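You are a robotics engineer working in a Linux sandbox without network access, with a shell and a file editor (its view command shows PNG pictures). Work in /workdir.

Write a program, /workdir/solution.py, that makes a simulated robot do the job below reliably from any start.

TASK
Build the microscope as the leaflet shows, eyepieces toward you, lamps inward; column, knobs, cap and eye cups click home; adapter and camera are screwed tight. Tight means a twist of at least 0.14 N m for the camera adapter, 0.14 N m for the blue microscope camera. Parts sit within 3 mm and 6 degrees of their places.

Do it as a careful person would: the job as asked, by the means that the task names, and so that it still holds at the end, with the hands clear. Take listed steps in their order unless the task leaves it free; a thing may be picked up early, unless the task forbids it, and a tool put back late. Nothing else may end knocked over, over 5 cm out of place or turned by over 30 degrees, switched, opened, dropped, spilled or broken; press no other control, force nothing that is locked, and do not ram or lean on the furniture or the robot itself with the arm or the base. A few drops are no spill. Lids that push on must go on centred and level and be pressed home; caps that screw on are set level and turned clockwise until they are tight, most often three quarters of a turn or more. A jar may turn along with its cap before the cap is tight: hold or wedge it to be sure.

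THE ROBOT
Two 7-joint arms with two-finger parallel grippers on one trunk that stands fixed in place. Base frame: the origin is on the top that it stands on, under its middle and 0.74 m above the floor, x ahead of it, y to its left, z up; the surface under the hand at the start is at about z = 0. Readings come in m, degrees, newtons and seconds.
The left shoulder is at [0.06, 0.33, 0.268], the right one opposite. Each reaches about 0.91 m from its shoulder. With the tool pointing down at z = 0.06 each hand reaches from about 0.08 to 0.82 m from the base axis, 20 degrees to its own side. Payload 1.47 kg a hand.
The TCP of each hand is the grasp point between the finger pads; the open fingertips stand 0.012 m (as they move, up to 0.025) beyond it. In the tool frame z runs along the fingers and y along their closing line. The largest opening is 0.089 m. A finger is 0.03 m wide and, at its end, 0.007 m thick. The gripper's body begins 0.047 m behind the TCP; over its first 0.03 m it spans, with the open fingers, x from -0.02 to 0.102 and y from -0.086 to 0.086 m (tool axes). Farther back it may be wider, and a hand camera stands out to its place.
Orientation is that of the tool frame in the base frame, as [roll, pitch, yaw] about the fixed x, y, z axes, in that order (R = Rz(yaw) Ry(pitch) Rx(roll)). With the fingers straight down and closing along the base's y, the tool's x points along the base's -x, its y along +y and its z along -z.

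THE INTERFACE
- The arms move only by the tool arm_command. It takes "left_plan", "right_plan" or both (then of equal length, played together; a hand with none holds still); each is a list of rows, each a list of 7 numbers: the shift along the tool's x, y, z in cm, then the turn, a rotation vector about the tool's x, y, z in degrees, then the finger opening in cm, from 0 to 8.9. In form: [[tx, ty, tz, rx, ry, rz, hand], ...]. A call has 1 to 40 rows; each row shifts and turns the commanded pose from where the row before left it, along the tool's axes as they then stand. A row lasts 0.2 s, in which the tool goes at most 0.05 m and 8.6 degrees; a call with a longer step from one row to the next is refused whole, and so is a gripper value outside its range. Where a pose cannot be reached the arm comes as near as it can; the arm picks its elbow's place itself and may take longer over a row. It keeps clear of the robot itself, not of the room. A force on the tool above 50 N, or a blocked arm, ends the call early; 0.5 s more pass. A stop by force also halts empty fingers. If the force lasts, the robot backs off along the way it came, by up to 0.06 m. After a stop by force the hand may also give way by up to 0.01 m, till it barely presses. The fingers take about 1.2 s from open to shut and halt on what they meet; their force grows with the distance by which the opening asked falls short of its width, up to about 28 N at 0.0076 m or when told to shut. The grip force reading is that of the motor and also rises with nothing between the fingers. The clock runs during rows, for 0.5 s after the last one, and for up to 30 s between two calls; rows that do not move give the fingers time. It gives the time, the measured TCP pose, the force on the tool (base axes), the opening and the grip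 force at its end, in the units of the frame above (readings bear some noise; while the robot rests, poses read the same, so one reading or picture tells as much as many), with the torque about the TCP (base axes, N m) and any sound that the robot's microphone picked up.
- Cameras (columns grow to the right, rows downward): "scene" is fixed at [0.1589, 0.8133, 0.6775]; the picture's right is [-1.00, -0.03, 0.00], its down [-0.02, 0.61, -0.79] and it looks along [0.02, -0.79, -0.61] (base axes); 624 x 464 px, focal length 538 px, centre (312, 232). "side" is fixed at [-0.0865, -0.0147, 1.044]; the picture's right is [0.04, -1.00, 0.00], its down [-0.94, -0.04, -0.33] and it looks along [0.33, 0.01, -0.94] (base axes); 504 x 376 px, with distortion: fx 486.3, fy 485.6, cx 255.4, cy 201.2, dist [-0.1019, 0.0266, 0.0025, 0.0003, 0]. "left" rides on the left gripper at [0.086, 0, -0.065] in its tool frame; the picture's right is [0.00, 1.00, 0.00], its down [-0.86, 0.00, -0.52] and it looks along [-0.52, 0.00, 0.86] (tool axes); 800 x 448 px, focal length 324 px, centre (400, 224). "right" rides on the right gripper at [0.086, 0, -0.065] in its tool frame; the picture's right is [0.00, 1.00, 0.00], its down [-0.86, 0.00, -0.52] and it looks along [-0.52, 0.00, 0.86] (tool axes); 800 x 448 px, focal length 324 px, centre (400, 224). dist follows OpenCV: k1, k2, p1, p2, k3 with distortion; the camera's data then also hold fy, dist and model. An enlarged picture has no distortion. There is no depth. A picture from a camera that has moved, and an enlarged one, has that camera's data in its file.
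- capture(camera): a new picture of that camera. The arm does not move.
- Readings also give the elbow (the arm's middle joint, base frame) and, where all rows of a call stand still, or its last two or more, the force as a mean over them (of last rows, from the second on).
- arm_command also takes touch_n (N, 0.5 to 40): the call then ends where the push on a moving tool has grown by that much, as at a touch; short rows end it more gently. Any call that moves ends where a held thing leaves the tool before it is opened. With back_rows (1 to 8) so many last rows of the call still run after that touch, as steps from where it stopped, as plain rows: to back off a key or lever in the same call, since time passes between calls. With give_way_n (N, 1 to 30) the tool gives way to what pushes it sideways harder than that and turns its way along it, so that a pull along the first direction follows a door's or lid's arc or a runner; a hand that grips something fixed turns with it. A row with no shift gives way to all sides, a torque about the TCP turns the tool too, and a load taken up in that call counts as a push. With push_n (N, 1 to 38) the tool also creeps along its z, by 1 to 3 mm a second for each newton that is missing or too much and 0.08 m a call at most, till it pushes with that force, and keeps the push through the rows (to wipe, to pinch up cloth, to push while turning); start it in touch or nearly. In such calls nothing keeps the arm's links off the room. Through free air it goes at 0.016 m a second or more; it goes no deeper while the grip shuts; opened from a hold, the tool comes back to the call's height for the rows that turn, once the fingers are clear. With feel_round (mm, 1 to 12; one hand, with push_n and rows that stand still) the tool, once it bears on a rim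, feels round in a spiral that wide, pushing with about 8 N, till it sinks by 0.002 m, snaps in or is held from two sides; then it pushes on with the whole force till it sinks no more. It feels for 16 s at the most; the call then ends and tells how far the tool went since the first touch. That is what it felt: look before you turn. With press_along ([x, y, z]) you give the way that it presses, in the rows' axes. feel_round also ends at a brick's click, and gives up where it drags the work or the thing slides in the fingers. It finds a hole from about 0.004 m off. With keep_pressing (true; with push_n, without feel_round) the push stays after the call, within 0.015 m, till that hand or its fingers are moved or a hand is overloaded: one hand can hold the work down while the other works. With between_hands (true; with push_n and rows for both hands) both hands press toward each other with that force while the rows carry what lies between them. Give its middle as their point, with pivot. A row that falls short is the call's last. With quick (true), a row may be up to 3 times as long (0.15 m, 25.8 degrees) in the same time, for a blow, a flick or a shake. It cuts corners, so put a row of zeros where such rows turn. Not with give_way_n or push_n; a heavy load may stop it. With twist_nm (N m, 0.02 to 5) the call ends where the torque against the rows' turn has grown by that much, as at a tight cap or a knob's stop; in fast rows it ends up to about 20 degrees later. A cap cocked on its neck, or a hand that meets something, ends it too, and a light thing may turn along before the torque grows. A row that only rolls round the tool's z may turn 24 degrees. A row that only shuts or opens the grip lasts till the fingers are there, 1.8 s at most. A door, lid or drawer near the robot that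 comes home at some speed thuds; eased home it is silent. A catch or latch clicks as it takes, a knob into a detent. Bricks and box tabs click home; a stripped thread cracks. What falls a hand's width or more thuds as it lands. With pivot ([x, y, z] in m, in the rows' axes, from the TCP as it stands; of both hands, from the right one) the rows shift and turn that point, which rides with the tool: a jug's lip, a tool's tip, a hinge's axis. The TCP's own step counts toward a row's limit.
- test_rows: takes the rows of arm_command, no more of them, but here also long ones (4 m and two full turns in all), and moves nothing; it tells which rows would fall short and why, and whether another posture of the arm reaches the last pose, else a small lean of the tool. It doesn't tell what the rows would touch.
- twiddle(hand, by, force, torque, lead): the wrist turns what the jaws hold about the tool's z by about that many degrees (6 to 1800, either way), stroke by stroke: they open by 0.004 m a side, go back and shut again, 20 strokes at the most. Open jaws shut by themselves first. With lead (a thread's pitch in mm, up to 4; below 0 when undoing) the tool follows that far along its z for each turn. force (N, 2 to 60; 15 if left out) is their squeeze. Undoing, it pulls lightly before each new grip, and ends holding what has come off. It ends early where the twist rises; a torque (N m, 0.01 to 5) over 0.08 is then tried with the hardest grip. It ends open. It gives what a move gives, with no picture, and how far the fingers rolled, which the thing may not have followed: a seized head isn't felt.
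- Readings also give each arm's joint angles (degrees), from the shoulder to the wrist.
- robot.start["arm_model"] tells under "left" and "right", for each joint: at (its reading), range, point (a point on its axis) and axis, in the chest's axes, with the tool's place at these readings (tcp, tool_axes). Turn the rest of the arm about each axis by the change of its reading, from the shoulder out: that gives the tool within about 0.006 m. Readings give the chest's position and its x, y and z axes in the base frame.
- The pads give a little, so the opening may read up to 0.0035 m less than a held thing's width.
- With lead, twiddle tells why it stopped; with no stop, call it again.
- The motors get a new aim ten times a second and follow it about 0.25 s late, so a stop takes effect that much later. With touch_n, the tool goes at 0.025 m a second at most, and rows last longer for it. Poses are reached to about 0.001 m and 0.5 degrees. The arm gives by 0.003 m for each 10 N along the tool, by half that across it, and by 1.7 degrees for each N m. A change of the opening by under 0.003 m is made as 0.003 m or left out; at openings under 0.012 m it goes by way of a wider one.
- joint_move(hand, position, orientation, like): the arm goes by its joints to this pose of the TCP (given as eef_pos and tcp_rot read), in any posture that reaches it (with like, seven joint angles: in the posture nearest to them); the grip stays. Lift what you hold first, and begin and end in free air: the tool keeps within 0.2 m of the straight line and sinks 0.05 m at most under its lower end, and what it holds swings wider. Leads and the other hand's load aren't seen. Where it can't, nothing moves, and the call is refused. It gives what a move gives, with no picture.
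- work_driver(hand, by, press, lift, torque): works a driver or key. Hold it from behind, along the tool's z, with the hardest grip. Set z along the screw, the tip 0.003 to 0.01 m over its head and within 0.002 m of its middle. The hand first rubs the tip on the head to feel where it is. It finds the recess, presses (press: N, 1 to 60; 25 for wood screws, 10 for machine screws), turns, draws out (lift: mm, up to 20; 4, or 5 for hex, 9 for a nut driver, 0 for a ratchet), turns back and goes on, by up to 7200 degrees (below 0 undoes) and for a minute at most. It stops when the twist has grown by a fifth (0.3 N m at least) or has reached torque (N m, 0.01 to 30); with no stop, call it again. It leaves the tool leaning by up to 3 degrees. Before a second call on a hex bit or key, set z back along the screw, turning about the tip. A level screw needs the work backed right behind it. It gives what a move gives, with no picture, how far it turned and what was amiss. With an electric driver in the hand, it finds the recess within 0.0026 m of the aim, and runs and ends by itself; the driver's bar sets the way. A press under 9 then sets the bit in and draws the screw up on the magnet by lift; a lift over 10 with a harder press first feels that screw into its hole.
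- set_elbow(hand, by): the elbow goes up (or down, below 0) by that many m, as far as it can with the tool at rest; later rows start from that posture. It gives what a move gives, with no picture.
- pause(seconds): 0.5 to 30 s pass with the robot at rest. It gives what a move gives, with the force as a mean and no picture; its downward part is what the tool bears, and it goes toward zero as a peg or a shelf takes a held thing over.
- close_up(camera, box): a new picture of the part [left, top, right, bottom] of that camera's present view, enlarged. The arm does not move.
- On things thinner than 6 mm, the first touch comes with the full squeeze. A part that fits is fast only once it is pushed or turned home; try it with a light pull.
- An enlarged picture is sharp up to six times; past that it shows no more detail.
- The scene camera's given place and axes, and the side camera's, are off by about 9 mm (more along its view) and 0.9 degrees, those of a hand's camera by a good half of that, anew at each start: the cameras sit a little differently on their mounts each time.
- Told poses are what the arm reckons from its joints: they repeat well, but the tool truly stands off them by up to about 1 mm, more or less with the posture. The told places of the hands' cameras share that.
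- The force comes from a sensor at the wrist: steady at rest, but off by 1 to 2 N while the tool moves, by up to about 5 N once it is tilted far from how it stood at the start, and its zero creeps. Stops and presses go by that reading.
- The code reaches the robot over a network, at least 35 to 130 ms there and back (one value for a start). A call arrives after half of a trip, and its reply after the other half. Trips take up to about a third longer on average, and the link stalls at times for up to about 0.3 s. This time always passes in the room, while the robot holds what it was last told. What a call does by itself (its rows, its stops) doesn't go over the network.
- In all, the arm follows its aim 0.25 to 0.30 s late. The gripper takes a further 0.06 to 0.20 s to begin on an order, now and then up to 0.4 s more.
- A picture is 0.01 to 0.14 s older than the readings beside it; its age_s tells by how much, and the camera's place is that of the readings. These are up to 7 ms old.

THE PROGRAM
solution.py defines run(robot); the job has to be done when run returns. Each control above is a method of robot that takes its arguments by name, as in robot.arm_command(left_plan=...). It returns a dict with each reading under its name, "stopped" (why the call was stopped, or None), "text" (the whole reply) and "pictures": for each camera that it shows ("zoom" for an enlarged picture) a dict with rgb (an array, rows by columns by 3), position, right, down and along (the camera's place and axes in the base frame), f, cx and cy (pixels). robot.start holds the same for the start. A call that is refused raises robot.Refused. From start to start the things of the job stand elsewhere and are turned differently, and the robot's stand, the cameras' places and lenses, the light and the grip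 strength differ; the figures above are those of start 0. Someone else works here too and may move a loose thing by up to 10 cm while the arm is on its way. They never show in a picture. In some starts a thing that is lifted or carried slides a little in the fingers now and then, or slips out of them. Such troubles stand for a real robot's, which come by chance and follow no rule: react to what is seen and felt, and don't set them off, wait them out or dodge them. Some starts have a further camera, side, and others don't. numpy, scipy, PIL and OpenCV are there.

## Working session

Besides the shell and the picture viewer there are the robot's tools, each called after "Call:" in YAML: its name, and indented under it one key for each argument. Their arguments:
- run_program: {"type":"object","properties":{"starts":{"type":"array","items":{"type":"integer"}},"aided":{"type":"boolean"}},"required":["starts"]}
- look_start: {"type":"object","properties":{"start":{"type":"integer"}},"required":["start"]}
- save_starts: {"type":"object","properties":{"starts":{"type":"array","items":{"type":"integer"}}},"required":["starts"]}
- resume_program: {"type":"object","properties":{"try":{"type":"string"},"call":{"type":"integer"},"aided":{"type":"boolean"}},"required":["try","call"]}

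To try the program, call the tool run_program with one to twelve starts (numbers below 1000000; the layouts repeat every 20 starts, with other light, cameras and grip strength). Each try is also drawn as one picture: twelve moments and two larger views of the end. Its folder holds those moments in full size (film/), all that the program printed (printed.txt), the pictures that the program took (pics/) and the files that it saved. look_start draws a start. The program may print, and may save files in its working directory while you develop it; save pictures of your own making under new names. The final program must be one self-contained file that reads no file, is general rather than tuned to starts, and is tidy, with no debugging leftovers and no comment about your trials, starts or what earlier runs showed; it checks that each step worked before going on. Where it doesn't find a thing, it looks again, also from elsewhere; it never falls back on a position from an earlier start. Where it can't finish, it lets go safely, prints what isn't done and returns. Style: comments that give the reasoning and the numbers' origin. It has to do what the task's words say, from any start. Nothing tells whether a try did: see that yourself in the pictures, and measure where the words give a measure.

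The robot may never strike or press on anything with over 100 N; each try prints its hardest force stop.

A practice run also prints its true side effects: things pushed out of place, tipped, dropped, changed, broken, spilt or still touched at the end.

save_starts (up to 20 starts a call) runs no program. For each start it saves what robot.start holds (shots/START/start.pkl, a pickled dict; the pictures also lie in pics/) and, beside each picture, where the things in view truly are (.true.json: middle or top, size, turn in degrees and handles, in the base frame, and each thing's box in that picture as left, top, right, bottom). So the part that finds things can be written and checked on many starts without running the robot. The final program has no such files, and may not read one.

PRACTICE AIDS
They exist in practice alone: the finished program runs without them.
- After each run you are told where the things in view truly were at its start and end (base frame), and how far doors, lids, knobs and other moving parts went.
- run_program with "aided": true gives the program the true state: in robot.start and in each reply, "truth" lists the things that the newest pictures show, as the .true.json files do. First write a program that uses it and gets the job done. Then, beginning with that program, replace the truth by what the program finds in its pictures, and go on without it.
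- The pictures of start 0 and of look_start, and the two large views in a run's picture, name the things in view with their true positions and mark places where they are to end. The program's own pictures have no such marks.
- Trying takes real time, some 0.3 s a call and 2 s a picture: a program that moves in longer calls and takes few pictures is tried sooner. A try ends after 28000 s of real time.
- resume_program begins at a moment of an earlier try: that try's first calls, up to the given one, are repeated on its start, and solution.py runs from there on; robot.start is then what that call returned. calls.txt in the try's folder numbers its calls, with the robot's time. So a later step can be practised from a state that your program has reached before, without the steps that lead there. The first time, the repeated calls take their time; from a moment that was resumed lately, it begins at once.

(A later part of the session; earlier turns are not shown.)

View /workdir/pics/m1.png

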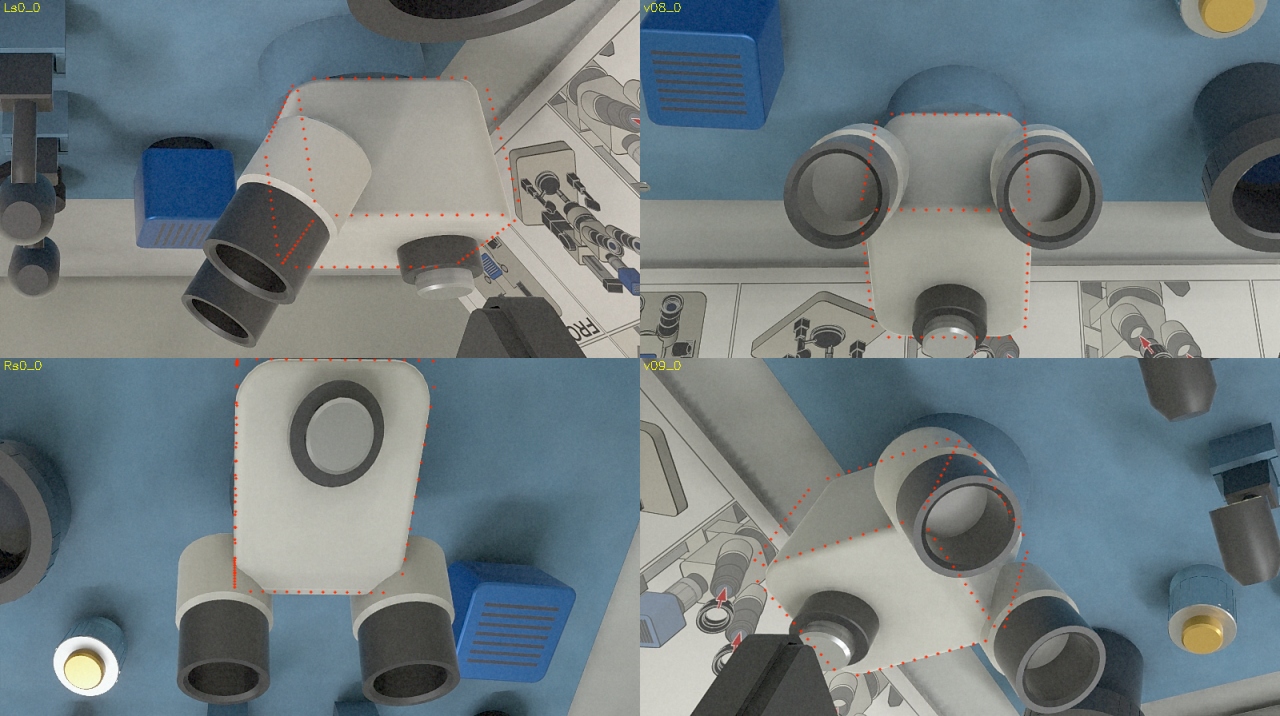

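View /workdir/pics/m2.png

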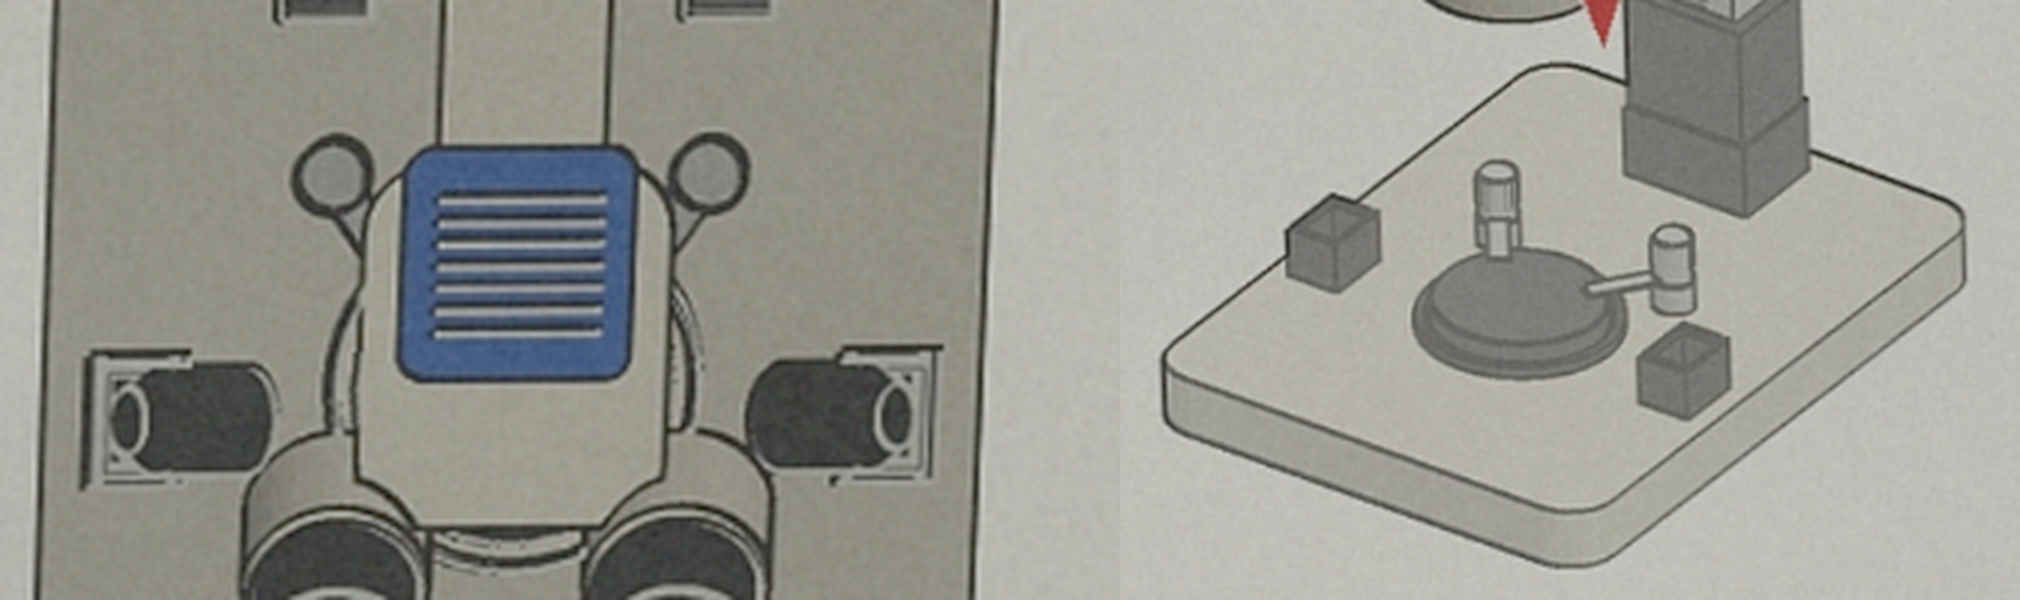

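```bash
cd /workdir; ls; ls dev runs; cat dev/lib0.py; cat dev/kin.py
```

```text
dev
pics
runs
shots
solution.py
start0
tmp_list.py
dev:
a.txt
b.txt
e1.py
k2.py
kin.py
lib0.py
m1.py
m2.py
m3.py
m4.py
m5.py
m6.py
m7.py
m8.py
meas.py
mont.py
t.py

runs:
002_start1
003_start0
004_start0
005_start0
006_start0
import numpy as np, time, json, pickle
from scipy.spatial.transform import Rotation as Rot
import cv2

def rpy(a): return Rot.from_euler('xyz', a, degrees=True).as_matrix()
def rz(a): return Rot.from_euler('z', a, degrees=True).as_matrix()
def ry(a): return Rot.from_euler('y', a, degrees=True).as_matrix()
def rx(a): return Rot.from_euler('x', a, degrees=True).as_matrix()
DOWN = rpy([180, 0, 180])
def down(yaw=0, pitch=0): return rz(yaw) @ ry(pitch) @ DOWN

class Bot:
    def __init__(s, robot):
        s.r = robot; s.last = robot.start
        s.grip = {h: min(8.9, round(s.last[h + '_gripper_width'] * 100, 1)) for h in ('left', 'right')}
        s.n = 0
        s.aim = {h: (s.pos(h), s.rot(h)) for h in ('left', 'right')}
    def pos(s, h): return np.array(s.last[h + '_eef_pos'], float)
    def rot(s, h): return rpy(s.last[h + '_tcp_rot'])
    def force(s, h): return np.array(s.last[h + '_contact_force'], float)
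    def show(s, h, tag=''):
        l = s.last
        print(tag, h, 't', l['clock'], 'p', l[h + '_eef_pos'], 'r', l[h + '_tcp_rot'], 'F', l[h + '_contact_force'], 'M', l[h + '_moment'], 'w', l[h + '_gripper_width'], 'ff', l[h + '_finger_force'], 'stop', l.get('stopped'), 'q', l[h + '_joint angles'])
        extra = [x for x in l['text'].split('\n') if not x.startswith(('clock', 'left_', 'right_', 'chest'))]
        if extra: print('    ', extra)
    def rows(s, p0, R0, p1, R1, g, step=0.04, turn=8.0):
        rv = Rot.from_matrix(R0.T @ R1).as_rotvec()
        n = max(1, int(np.ceil(np.linalg.norm(p1 - p0) / step)), int(np.ceil(np.degrees(np.linalg.norm(rv)) / turn)))
        out = []
        for i in range(n):
            R = R0 @ Rot.from_rotvec(rv * i / n).as_matrix()
            out.append(list(R.T @ (p1 - p0) / n * 100) + list(np.degrees(rv) / n) + [g])
        return [[float(v) for v in r] for r in out]
    def cmd(s, h, rows, **kw):
        for i in range(0, len(rows), 40):
            s.last = s.r.arm_command(**{h + '_plan': rows[i:i + 40]}, **kw)
            p, R = s.aim[h]
            for r in rows[i:i + 40]:
                p = p + R @ np.array(r[:3]) / 100; R = R @ Rot.from_rotvec(np.radians(r[3:6])).as_matrix()
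            s.aim[h] = (p, R)
            if s.last['stopped'] or np.linalg.norm(p - s.pos(h)) > 0.006 or kw.get('push_n'):
                s.aim[h] = (s.pos(h), s.rot(h))
                if not kw: print('short/stop', p.round(4)); s.show(h)
                break
        return s.last
    def path(s, h, pts, g=None, step=0.04, turn=8.0, still=0, **kw):
        if g is not None: s.grip[h] = g
        p, R = s.aim[h]; rows = []
        for q in pts:
            q, Rq = (q if isinstance(q, tuple) else (q, R))
            q = np.array(q, float)
            rows += s.rows(p, R, q, Rq, s.grip[h], step, turn); p, R = q, Rq
        rows += [[0, 0, 0, 0, 0, 0, s.grip[h]]] * still
        return s.cmd(h, rows, **kw)
    def go(s, h, p, R=None, **kw):
        return s.path(h, [(p, s.aim[h][1] if R is None else R)], **kw)
    def setgrip(s, h, g):
        s.grip[h] = g
        return s.cmd(h, [[0, 0, 0, 0, 0, 0, g]])
    def keep(s, pic, name):
        from PIL import Image
        Image.fromarray(pic['rgb']).save(name + '.png')
        json.dump({k: (v.tolist() if hasattr(v, 'tolist') else v) for k, v in pic.items() if k != 'rgb'}, open(name + '.json', 'w'))
    def snap(s, cam, name=None):
        r = s.r.capture(camera=cam); pic = r['pictures'][cam]
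        if name: s.keep(pic, name)
        return pic
    def zoom(s, cam, box, name=None):
        r = s.r.close_up(camera=cam, box=[int(round(v)) for v in box]); pic = r['pictures']['zoom']
        if name: s.keep(pic, name)
        return pic

def project(pic, P):
    d = np.asarray(P, float) - np.asarray(pic['position'])
    z = d @ np.asarray(pic['along'])
    return np.stack([pic['cx'] + pic['f'] * (d @ np.asarray(pic['right'])) / z, pic['cy'] + pic['f'] * (d @ np.asarray(pic['down'])) / z], -1)

CAM = np.array([0.086, 0, -0.065]); ALONG = np.array([-0.5174, 0, 0.8557])
def view(target, dist, yaw=0, pitch=0):
    R = down(yaw, pitch)
    return np.array(target) - R @ (ALONG * dist + CAM), R
def zoom_at(b, h, P, size, name, pic):
    u = project(pic, P); d = (np.array(P) - pic['position']) @ pic['along']
    hh = max(size / d * pic['f'], 75) / 2
    u = np.clip(u, [hh * 800 / 448, hh], [800 - hh * 800 / 448, 448 - hh])
    return b.zoom(h, [u[0] - hh * 800 / 448, u[1] - hh, u[0] + hh * 800 / 448, u[1] + hh], name)

def jm(b, h, p, R, like):
    try:
        b.last = b.r.joint_move(hand=h, position=[float(v) for v in p], orientation=[float(v) for v in Rot.from_matrix(R).as_euler('xyz', degrees=True)], like=like)
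        b.aim[h] = (np.array(p, float), R); b.show(h, 'jm')
    except b.r.Refused as e: print('refused', e)
def spin(b, h, a):
    n = int(np.ceil(abs(a) / 20)); b.cmd(h, [[0, 0, 0, 0, 0, -a / n, b.grip[h]]] * n + [[0, 0, 0, 0, 0, 0, b.grip[h]]] * 2)
def brief(b, h, tag=''):
    l = b.last; print(tag, l['clock'], l[h + '_eef_pos'], l[h + '_tcp_rot'], 'q', [round(v) for v in l[h + '_joint angles']], 'F', l[h + '_contact_force'], 'w', l[h + '_gripper_width'], l['stopped'])
import numpy as np, pickle
from scipy.spatial.transform import Rotation as Rot
from lib0 import down
st=pickle.load(open('/workdir/shots/0/start.pkl','rb')); AM=st['arm_model']; CH=np.array([0,0,268.])
def rotm(a,t):
    K=np.array([[0,-a[2],a[1]],[a[2],0,-a[0]],[-a[1],a[0],0]]); return np.eye(3)+np.sin(t)*K+(1-np.cos(t))*K@K
def fk(h,q):
    m=AM[h]; R=np.eye(3); t=np.zeros(3); P=[];A=[]
    for i in range(7):
        p=np.array(m['point'][i])*1000+CH; a=np.array(m['axis'][i]); a=a/np.linalg.norm(a)
        P.append(R@p+t);A.append(R@a)
        Q=rotm(a,np.radians(q[i]-m['at'][i])); t=t+R@(p-Q@p); R=R@Q
    return R@(np.array(m['tcp'])*1000+CH)+t,R@np.array(m['tool_axes']).T,np.array(P),np.array(A)
def ik(h,p,R,q0,pull=0.1,it=150):
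    q=np.array(q0,float); lim=np.array(AM[h]['range'])
    for i in range(it):
        t,Q,P,A=fk(h,q); e=np.r_[p-t,200*Rot.from_matrix(R@Q.T).as_rotvec()]
        J=np.vstack([np.cross(A,t-P).T,200*A.T]); Ji=J.T@np.linalg.inv(J@J.T+25*np.eye(6))
        d=np.degrees(Ji@e)+(pull if i<it-30 else 0)*(np.eye(7)-Ji@J)@(np.array(q0)-q)
        q=np.clip(q+d*min(1,15/np.abs(d).max()),lim[:,0],lim[:,1])
    return q,np.linalg.norm(e)
if __name__=='__main__':
    np.set_printoptions(suppress=True,linewidth=200)
    print(fk('left',[0,0,0,180,0,0,0])[2].round(0)); 
    for h,n,p in [('left','clip1',(215,335,35)),('left','clip2',(215,390,35)),('left','plate',(198,280,27)),('left','platehi',(198,280,100)),('left','spacer',(270,240,55)),('left','col',(370,402,190)),('left','colhi',(370,402,280)),('left','ring',(260,90,50)),
       ('right','cup',(198,-294,30)),('right','cuphi',(198,-294,120)),('right','eye',(198,-214,60)),('right','lamp',(272,-224,90)),('right','clip2',(215,390,35)),('left','cup',(198,-294,30))]:
        s=1 if h=='left' else -1; az=np.degrees(np.arctan2(p[1]-330*s,p[0]-60))
        for pitch in (0,20):
            q,e=ik(h,np.array(p),down(180,-pitch),[-az*s,-10,0,130,0,50,0])
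            print(h,n,pitch,q.round(0),round(e,1),fk(h,q)[2][3].round(0),fk(h,q)[2][5].round(0))
```

```bash
cd /workdir; cat dev/meas.py; cat dev/m4.py; cat dev/m6.py; cat dev/mont.py
```

```text
"""offline measuring tool: mm"""
import numpy as np, json, cv2, glob, os
from scipy.spatial.transform import Rotation as Rot
from scipy.optimize import least_squares
from PIL import Image
def fr(p=(0,0,0),r=(0,0,0)):
    T=np.eye(4); T[:3,:3]=Rot.from_rotvec(r,degrees=True).as_matrix(); T[:3,3]=p; return T
def ap(T,P): return np.asarray(P,float)@T[:3,:3].T+T[:3,3]
class Shot:
    def __init__(s,name,hand):
        s.name=name; s.hand=hand
        d=json.load(open(name+'.json')); s.rgb=np.array(Image.open(name+'.png').convert('RGB'))
        s.f,s.c=d['f'],np.array([d['cx'],d['cy']])
        U,_,V=np.linalg.svd(np.array([d['right'],d['down'],d['along']]).T)
        s.told=np.eye(4); s.told[:3,:3]=U@V; s.told[:3,3]=np.array(d['position'])*1000
        s.cam=s.told.copy()
        s.img=cv2.GaussianBlur(np.log(s.rgb.astype(np.float32)+20),(0,0),0.8)
    def proj(s,P,cam=None,fs=1):
        cam=s.cam if cam is None else cam
        q=(np.asarray(P,float)-cam[:3,3])@cam[:3,:3]
        return q[...,:2]/q[...,2:]*s.f*fs+s.c-0.5
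    def ray(s,u):
        return s.cam[:3,:3]@np.r_[(np.array(u)+0.5-s.c)/s.f,1]
    def onz(s,u,z):
        d=s.ray(u); return s.cam[:3,3]+d*(z-s.cam[2,3])/d[2]
def box(x,y,z,T=None,edges=True): return ('box',np.eye(4) if T is None else T,np.array([x,y,z],float),edges)
def cyl(r,z,T=None,r1=None,edges=True): return ('cyl',np.eye(4) if T is None else T,np.array([r,r if r1 is None else r1,*z],float),edges)
def circ(r,z,T=None): return ('circ',np.eye(4) if T is None else T,np.array([r,z],float),True)
def rect(x,y,z,T=None,inset=0): return ('rect',np.eye(4) if T is None else T,np.array([*x,*y,z,inset],float),True)
def line(a,b,T=None): return ('line',np.eye(4) if T is None else T,np.array([a,b],float),True)
def put(T,S): return [(k,T@F,d,e) for k,F,d,e in S]
FR=(np.arange(12)+.5)/12; FR=.06+.88*FR; AN=np.arange(48)*np.pi/24
def seg(a,b):
    a,b=np.array(a,float),np.array(b,float); return a+FR[:,None]*(b-a),np.tile((b-a)/np.linalg.norm(b-a),(len(FR),1))
def ring(r,z): return np.c_[r*np.cos(AN),r*np.sin(AN),np.full(48,z)],np.c_[-np.sin(AN),np.cos(AN),0*AN]
def edges(S,eye):
    PP,TT=[],[]
    for k,F,d,e in S:
        if not e: continue
        E=[]
        if k=='box':
            for a in range(3):
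                for i in (0,1):
                    for j in (0,1):
                        p=np.zeros(3);q=np.zeros(3);b,c=(a+1)%3,(a+2)%3
                        p[b]=q[b]=d[b,i];p[c]=q[c]=d[c,j];p[a],q[a]=d[a]; E.append(seg(p,q))
        elif k=='cyl':
            E+=[ring(d[0],d[2]),ring(d[1],d[3])]
            o=(eye-F[:3,3])@F[:3,:3]; re=d[0]+(d[1]-d[0])*(o[2]-d[2])/(d[3]-d[2])
            da=np.arccos(np.clip(re/np.hypot(*o[:2]),-1,1))
            for sg in (1,-1):
                a=np.arctan2(o[1],o[0])+sg*da; u=np.array([np.cos(a),np.sin(a)]); E.append(seg([*(u*d[0]),d[2]],[*(u*d[1]),d[3]]))
        elif k=='circ': E.append(ring(*d))
        elif k=='line': E.append(seg(*d))
        elif k=='rect':
            x0,x1,y0,y1,z,i=d
            E+=[seg([x0+i,y,z],[x1-i,y,z]) for y in (y0,y1)]+[seg([x,y0+i,z],[x,y1-i,z]) for x in (x0,x1)]
        PP.append(ap(F,np.vstack([x[0] for x in E])));TT.append(np.vstack([x[1] for x in E])@F[:3,:3].T)
    return np.vstack(PP),np.vstack(TT)
def hidden(S,eye,P,m=0.25):
    h=np.zeros(len(P),bool)
    for k,F,d,e in S:
        if k not in('box','cyl'): continue
        o=(eye-F[:3,3])@F[:3,:3]; v=(P-eye)@F[:3,:3]; v=np.where(np.abs(v)<1e-9,1e-9,v)
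        if k=='box':
            a=(d[:,0]+m-o)/v;b=(d[:,1]-m-o)/v; lo=np.minimum(a,b).max(1);hi=np.maximum(a,b).min(1)
            h|=(lo<hi)&(lo<1)&(hi>0)
        else:
            a=(d[2]+m-o[2])/v[:,2];b=(d[3]-m-o[2])/v[:,2]; lo=np.clip(np.minimum(a,b),0,1);hi=np.clip(np.maximum(a,b),0,1)
            t=np.clip(-(v[:,:2]@o[:2])/(v[:,:2]**2).sum(1),lo,hi)
            for tt in (t,lo,hi):
                q=o+tt[:,None]*v; r=d[0]+(d[1]-d[0])*(q[:,2]-d[2])/(d[3]-d[2])
                h|=(hi>lo)&(np.hypot(q[:,0],q[:,1])<r-m)
    return h
def match(sh,P,T,rng_mm,fs=1):
    u=sh.proj(P,fs=fs); t=sh.proj(P+T*.1,fs=fs)-u; t/=np.linalg.norm(t,axis=1,keepdims=True)+1e-12; n=np.c_[-t[:,1],t[:,0]]
    sc=sh.f/np.median(np.linalg.norm(P-sh.cam[:3,3],axis=1)); R=max(2,int(rng_mm*sc)); o=np.arange(-R-2,R+3)
    pr=0
    for a in (-3,-1.5,0,1.5,3):
        q=(u+a*t)[:,None]+o[None,:,None]*n[:,None]
        pr=pr+cv2.remap(sh.img,q[...,0].astype('f4'),q[...,1].astype('f4'),cv2.INTER_LINEAR,borderMode=cv2.BORDER_REPLICATE)/5
    g=np.linalg.norm(pr[:,2:]-pr[:,:-2],axis=2); oo=o[2:-2]
    c=g[:,1:-1]; pk=(c>=g[:,2:])&(c>=g[:,:-2])
    s=np.where(pk,np.minimum(c,.5)*np.exp(-(oo/R)**2),0); i=s.argmax(1); k=np.arange(len(P))
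    a,b,cc=g[k,i],g[k,i+1],g[k,i+2]; off=oo[i]+np.clip(.5*(a-cc)/np.minimum(a-2*b+cc,-1e-6),-.5,.5)
    ok=(s[k,i]>0)&(b>0.07)&(u[:,0]>4)&(u[:,0]<sh.img.shape[1]-4)&(u[:,1]>4)&(u[:,1]<sh.img.shape[0]-4)
    return u+off[:,None]*n,n,ok,np.minimum(b,.4)/.4,sc
def fit(model,par,free,shots,cal,freecal=(),rngs=(4,2,1,.6,.4),show=True):
    keys=list(free); hands=list(freecal)
    def unpack(x):
        p=dict(par); p.update(zip(keys,x)); c=dict(cal)
        for i,h in enumerate(hands): c[h]=x[len(keys)+6*i:len(keys)+6*i+6]
        return p,c
    x=np.array([par[k] for k in keys]+[v for h in hands for v in cal[h]],float); x0=x.copy()
    for rg in rngs:
        p,c=unpack(x); per=model.__code__.co_argcount>1; S=None if per else model(p); M=[]
        for sh in shots:
            sh.cam=sh.told@fr(c[sh.hand][:3],c[sh.hand][3:]); eye=sh.cam[:3,3]
            if per: S=model(p,sh)
            P,T=edges(S,eye); m,n,ok,w,sc=match(sh,P,T,rg,p.get('fs',1)); ok&=~hidden(S,eye,P); M.append((ok,m[ok],n[ok],w[ok]**.5,sc))
        def res(x,split=False):
            p,c=unpack(x); S=None if per else model(p); r=[]
            for sh,(ok,m,n,w,sc) in zip(shots,M):
                cam=sh.told@fr(c[sh.hand][:3],c[sh.hand][3:]); P,_=edges(model(p,sh) if per else S,cam[:3,3])
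                r.append(((sh.proj(P[ok],cam,p.get('fs',1))-m)*n).sum(1)*w/sc)
            return r if split else np.concatenate(r+[(x-x0)*0.01])
        o=least_squares(res,x,loss='cauchy',f_scale=rg/4,max_nfev=12,diff_step=None,x_scale='jac'); x=o.x
    p,c=unpack(x)
    for sh in shots: sh.cam=sh.told@fr(c[sh.hand][:3],c[sh.hand][3:])
    if show:
        sd=np.sqrt(np.diag(np.linalg.pinv(o.jac.T@o.jac)))*0.15
        print(' '.join(f'{k}={p[k]:.2f}({sd[i]:.2f})' for i,k in enumerate(keys)))
        for h in hands: print(h,np.round(c[h],3).tolist())
        print('med',[(len(r),round(float(np.median(np.abs(r))),2)) if len(r) else None for r in res(x,True)])
    return p,c
def draw(shots,S,out,cols=2,g=.6,sc=1):
    ims=[]
    S0=S
    for sh in shots:
        S=S0(sh) if callable(S0) else S0
        im=(255*(sh.rgb/255.)**g).astype('u1').copy(); P,T=edges(S,sh.cam[:3,3]); v=~hidden(S,sh.cam[:3,3],P)
        for u in sh.proj(P[v]):
            if np.abs(u).max()<5000: cv2.circle(im,tuple(np.round(u*16).astype(int)),18,(255,40,0),-1,cv2.LINE_AA,4)
        cv2.putText(im,os.path.basename(sh.name),(4,14),0,.5,(255,255,0)); ims.append(cv2.resize(im,(int(800*sc),int(800*sc*im.shape[0]/im.shape[1])),interpolation=cv2.INTER_AREA))
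    H=max(i.shape[0] for i in ims); ims=[np.pad(i,((0,H-i.shape[0]),(0,0),(0,0))) for i in ims]
    while len(ims)%cols: ims.append(ims[0]*0)
    Image.fromarray(np.vstack([np.hstack(ims[i:i+cols]) for i in range(0,len(ims),cols)])).save(out)
def tri(*obs):
    A=np.zeros((3,3));b=np.zeros(3)
    for sh,u in obs:
        d=sh.ray(u);d/=np.linalg.norm(d);M=np.eye(3)-np.outer(d,d);A+=M;b+=M@sh.cam[:3,3]
    P=np.linalg.solve(A,b); return P.round(1),[round(float(np.linalg.norm(sh.proj(P)-u)),1) for sh,u in obs]
_a=np.arctan2(.5174,.8557)
MOUNT=np.eye(4); MOUNT[:3,:3]=np.array([[0,1,0],[-np.cos(_a),0,-np.sin(_a)],[-np.sin(_a),0,np.cos(_a)]]).T; MOUNT[:3,3]=(86.2,0,-65)
def tool(sh): return sh.told@np.linalg.inv(MOUNT)
from m3 import *
def fingers(p,sh):
    w=sh.w; o=[]; dz=np.sqrt(55**2-(35.465-(88.9-w)/2)**2)-42.04; tip=p['tip']+dz
    for s in(1,-1):
        y=lambda v:s*(w/2+v+p['dw']*(w-45)/45)
        o+=[line((p['fx'],y(p['yo']),tip-3),(p['fx'],y(p['yo']),tip-16)),line((p['fx']-.6,y(2),tip-.6),(p['fx']-.6,y(6),tip-.6))]
        if w>15: o+=[line((-12,y(p['yi']),tip-p['pz']),(12,y(p['yi']),tip-p['pz'])),line((-p['px'],y(p['yi']),tip-5),(-p['px'],y(p['yi']),tip-32))]
    return put(tool(sh),o)
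def both(p,sh):
    if hasattr(sh,'w'): return fingers(p,sh)
    q=dict(p); q.update({k:p[k+sh.hand[0]] for k in('X','Y','z','yaw')}); return base(q)
par.update(tip=12,fx=16,yo=7,yi=0,pz=1,px=15,dw=0,Xl=260,Yl=89.5,zl=24.3,yawl=0,Xr=261,Yr=89.4,zr=25.2,yawr=0)
cal={'left':np.array([-0.505, -1.047, 8.069, 0.427, -0.095, 0.136]),'right':np.array([4.374, -3.869, 5.062, 0.178, -0.13, -0.587])}
F={**load('Lf*','left'),**load('Rf*','right')}
for k,s in F.items(): s.w={'8':88.9,'5':50,'2':19.9,'0':0}[k[2]]
fp=['tip','fx','yo','yi','pz','px','dw']
if __name__=='__main__':
    par,_=fit(fingers,par,['tip','yo','pz','yi'],list(F.values())[:5],cal,rngs=(2,1.5,1,.5))
    S={**load('Lc?_?','left'),**load('Rc?_?','right')}
    par,cal=fit(both,par,fp+[k+h for k in('X','Y','z','yaw') for h in 'lr'],list(F.values())+list(S.values()),cal,['left','right'],rngs=(1.5,1,.5,.3))
    draw([F[k] for k in('Lf8.9a','Rf8.9b','Lf5','Rf2')],lambda sh:fingers(par,sh),'../pics/m1.png')
from meas import *
cal={'left':np.array([-0.592, -1.092, 8.14, 0.417, -0.067, 0.08]),'right':np.array([4.872, -4.027, 5.565, 0.172, -0.309, -0.26])}
OFF={'left':(.08,-.5,.4),'right':(1,-.2,1.0)}
S={}
def add(run,pat,h):
    for f in sorted(glob.glob(f'../runs/{run}/{pat}.png')):
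        s=Shot(f[:-4],h); s.told[:3,3]-=OFF[h]; s.cam=s.told@fr(cal[h][:3],cal[h][3:]); S[os.path.basename(f)[:-4]]=s
add('005_start0','v0[789]*','right');add('005_start0','v10*','right');add('006_start0','Rs*','right');add('006_start0','Ls*','left');add('005_start0','v0[456]*','left')
def sel(*ks): return [s for n,s in S.items() if n.endswith(tuple('_%d'%k for k in ks)) and not n.startswith(('v04','v05','v06','Ls1'))]
def sell(*ks): return [s for n,s in S.items() if n.endswith(tuple('_%d'%k for k in ks)) and n.startswith(('v04','v05','v06','Ls1'))]
if __name__=='__main__':
    T=lambda *a: print(tri(*[(S[a[i]],a[i+1]) for i in range(0,len(a),2)]))
    T('Ls0_0',(310,338),'Rs1_0',(511,404)); T('Ls0_0',(273,397),'Rs1_0',(503,322),'v09_0',(408,213)); T('Ls0_0',(557,360),'Rs1_0',(239,355))
    T('Ls0_4',(213,333),'v08_4',(385,170)); T('Ls0_1',(387,322),'Rs0_1',(211,342),'v08_1',(592,334))
    T('Rs1_5',(322,369),'v07',(275,306));T('v07_3',(329,118),'v09_3',(508,167)); T('v07',(260,213),'v08',(251,161),'v09',(370,89))
import sys
from PIL import Image, ImageDraw
# usage: mont.py out cols scale files...
out,cols,sc=sys.argv[1],int(sys.argv[2]),float(sys.argv[3]); fs=sys.argv[4:]
ims=[Image.open(f).convert('RGB') for f in fs]
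W=int(max(i.size[0] for i in ims)*sc);H=int(max(i.size[1] for i in ims)*sc)
m=Image.new('RGB',(W*cols,H*((len(ims)+cols-1)//cols)))
import os
g=float(os.environ.get('G',0.7))
for k,i in enumerate(ims):
    i=i.point(lambda v:int(255*(v/255)**g)).resize((int(i.size[0]*sc),int(i.size[1]*sc)),Image.LANCZOS)
    ImageDraw.Draw(i).text((3,3),os.path.basename(fs[k]),fill=(255,255,0))
    m.paste(i,((k%cols)*W,(k//cols)*H))
m.save(out)
```

View /workdir/start0/pics/000_scene.png

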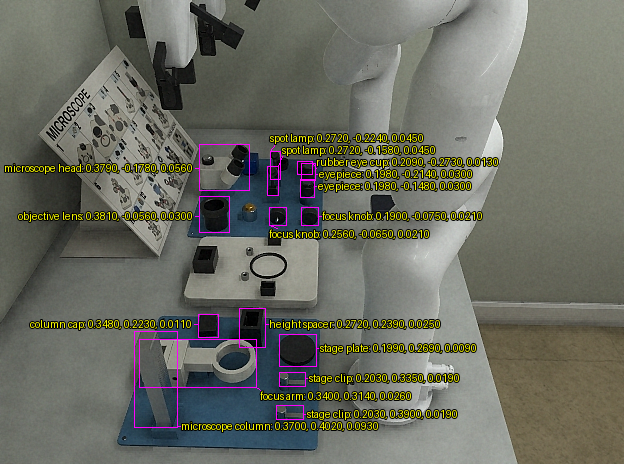

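```bash
cd /workdir; ls runs/004_start0 runs/005_start0 runs/006_start0 | tr '\n' ' '; python3 - <<'E'
from PIL import Image
ims=[Image.open(f'runs/004_start0/lf_{i}.png').rotate(180) for i in (0,5,7)]
m=Image.new('RGB',(1600,896*3//2+448))
for k,i in enumerate(ims): i.resize((1600,896),Image.LANCZOS).point(lambda v:int(255*(v/255)**.7)).save(f'pics/lfz{k}.png')
E
```

```text
runs/004_start0: calls.txt film film.png lf.json lf.png lf_0.json lf_0.png lf_1.json lf_1.png lf_2.json lf_2.png lf_3.json lf_3.png lf_4.json lf_4.png lf_5.json lf_5.png lf_6.json lf_6.png lf_7.json lf_7.png lf_8.json lf_8.png pics printed.txt solution.py  runs/005_start0: calls.txt film film.png pics printed.txt solution.py v00.json v00.png v00_0.json v00_0.png v00_1.json v00_1.png v01.json v01.png v01_0.json v01_0.png v01_1.json v01_1.png v02.json v02.png v02_0.json v02_0.png v02_1.json v02_1.png v03.json v03.png v03_0.json v03_0.png v03_1.json v03_1.png v04.json v04.png v04_0.json v04_0.png v04_1.json v04_1.png v04_2.json v04_2.png v04_3.json v04_3.png v04_4.json v04_4.png v05.json v05.png v05_0.json v05_0.png v05_1.json v05_1.png v05_2.json v05_2.png v05_3.json v05_3.png v05_4.json v05_4.png v06.json v06.png v06_0.json v06_0.png v06_1.json v06_1.png v06_2.json v06_2.png v06_3.json v06_3.png v06_4.json v06_4.png v07.json v07.png v07_0.json v07_0.png v07_1.json v07_1.png v07_2.json v07_2.png v07_3.json v07_3.png v07_4.json v07_4.png v07_5.json v07_5.png v07_6.json v07_6.png v08.json v08.png v08_0.json v08_0.png v08_1.json v08_1.png v08_2.json v08_2.png v08_3.json v08_3.png v08_4.json v08_4.png v08_5.json v08_5.png v08_6.json v08_6.png v09.json v09.png v09_0.json v09_0.png v09_1.json v09_1.png v09_2.json v09_2.png v09_3.json v09_3.png v09_4.json v09_4.png v09_5.json v09_5.png v09_6.json v09_6.png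 v10.json v10.png v10_0.json v10_0.png v10_1.json v10_1.png v10_2.json v10_2.png v10_3.json v10_3.png v10_4.json v10_4.png v10_5.json v10_5.png v10_6.json v10_6.png  runs/006_start0: Lc0.json Lc0.png Lc0_0.json Lc0_0.png Lc0_1.json Lc0_1.png Lc1.json Lc1.png Lc1_0.json Lc1_0.png Lc1_1.json Lc1_1.png Lc2.json Lc2.png Lc2_0.json Lc2_0.png Lc2_1.json Lc2_1.png Lc3.json Lc3.png Lc3_0.json Lc3_0.png Lc3_1.json Lc3_1.png Lc4.json Lc4.png Lc4_0.json Lc4_0.png Lc4_1.json Lc4_1.png Lc5.json Lc5.png Lc5_0.json Lc5_0.png Lc5_1.json Lc5_1.png Lf0.json Lf0.png Lf2.json Lf2.png Lf5.json Lf5.png Lf8.9a.json Lf8.9a.png Lf8.9b.json Lf8.9b.png Ls0.json Ls0.png Ls0_0.json Ls0_0.png Ls0_1.json Ls0_1.png Ls0_2.json Ls0_2.png Ls0_3.json Ls0_3.png Ls0_4.json Ls0_4.png Ls0_5.json Ls0_5.png Ls0_6.json Ls0_6.png Ls1.json Ls1.png Ls1_0.json Ls1_0.png Ls1_1.json Ls1_1.png Ls1_2.json Ls1_2.png Ls1_3.json Ls1_3.png Ls1_4.json Ls1_4.png Rc0.json Rc0.png Rc0_0.json Rc0_0.png Rc0_1.json Rc0_1.png Rc1.json Rc1.png Rc1_0.json Rc1_0.png Rc1_1.json Rc1_1.png Rc2.json Rc2.png Rc2_0.json Rc2_0.png Rc2_1.json Rc2_1.png Rc3.json Rc3.png Rc3_0.json Rc3_0.png Rc3_1.json Rc3_1.png Rc4.json Rc4.png Rc4_0.json Rc4_0.png Rc4_1.json Rc4_1.png Rc5.json Rc5.png Rc5_0.json Rc5_0.png Rc5_1.json Rc5_1.png Rf0.json Rf0.png Rf2.json Rf2.png Rf5.json Rf5.png Rf8.9a.json Rf8.9a.png Rf8.9b.json Rf8.9b.png Rs0.json Rs0.png Rs0_0.json Rs0_0.png Rs0_1.json Rs0_1.png Rs0_2.json Rs0_2.png Rs0_3.json Rs0_3.png Rs0_4.json Rs0_4.png Rs0_5.json Rs0_5.png Rs0_6.json Rs0_6.png Rs1.json Rs1.png Rs1_0.json Rs1_0.png Rs1_1.json Rs1_1.png Rs1_2.json Rs1_2.png Rs1_3.json Rs1_3.png Rs1_4.json Rs1_4.png Rs1_5.json Rs1_5.png Rs1_6.json Rs1_6.png calls.txt film film.png fl0.09.json fl0.09.png fl0.28.json fl0.28.png fl0.3.json fl0.3.png fl0.335.json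 fl0.335.png fl0.39.json fl0.39.png pics printed.txt solution.py 
```

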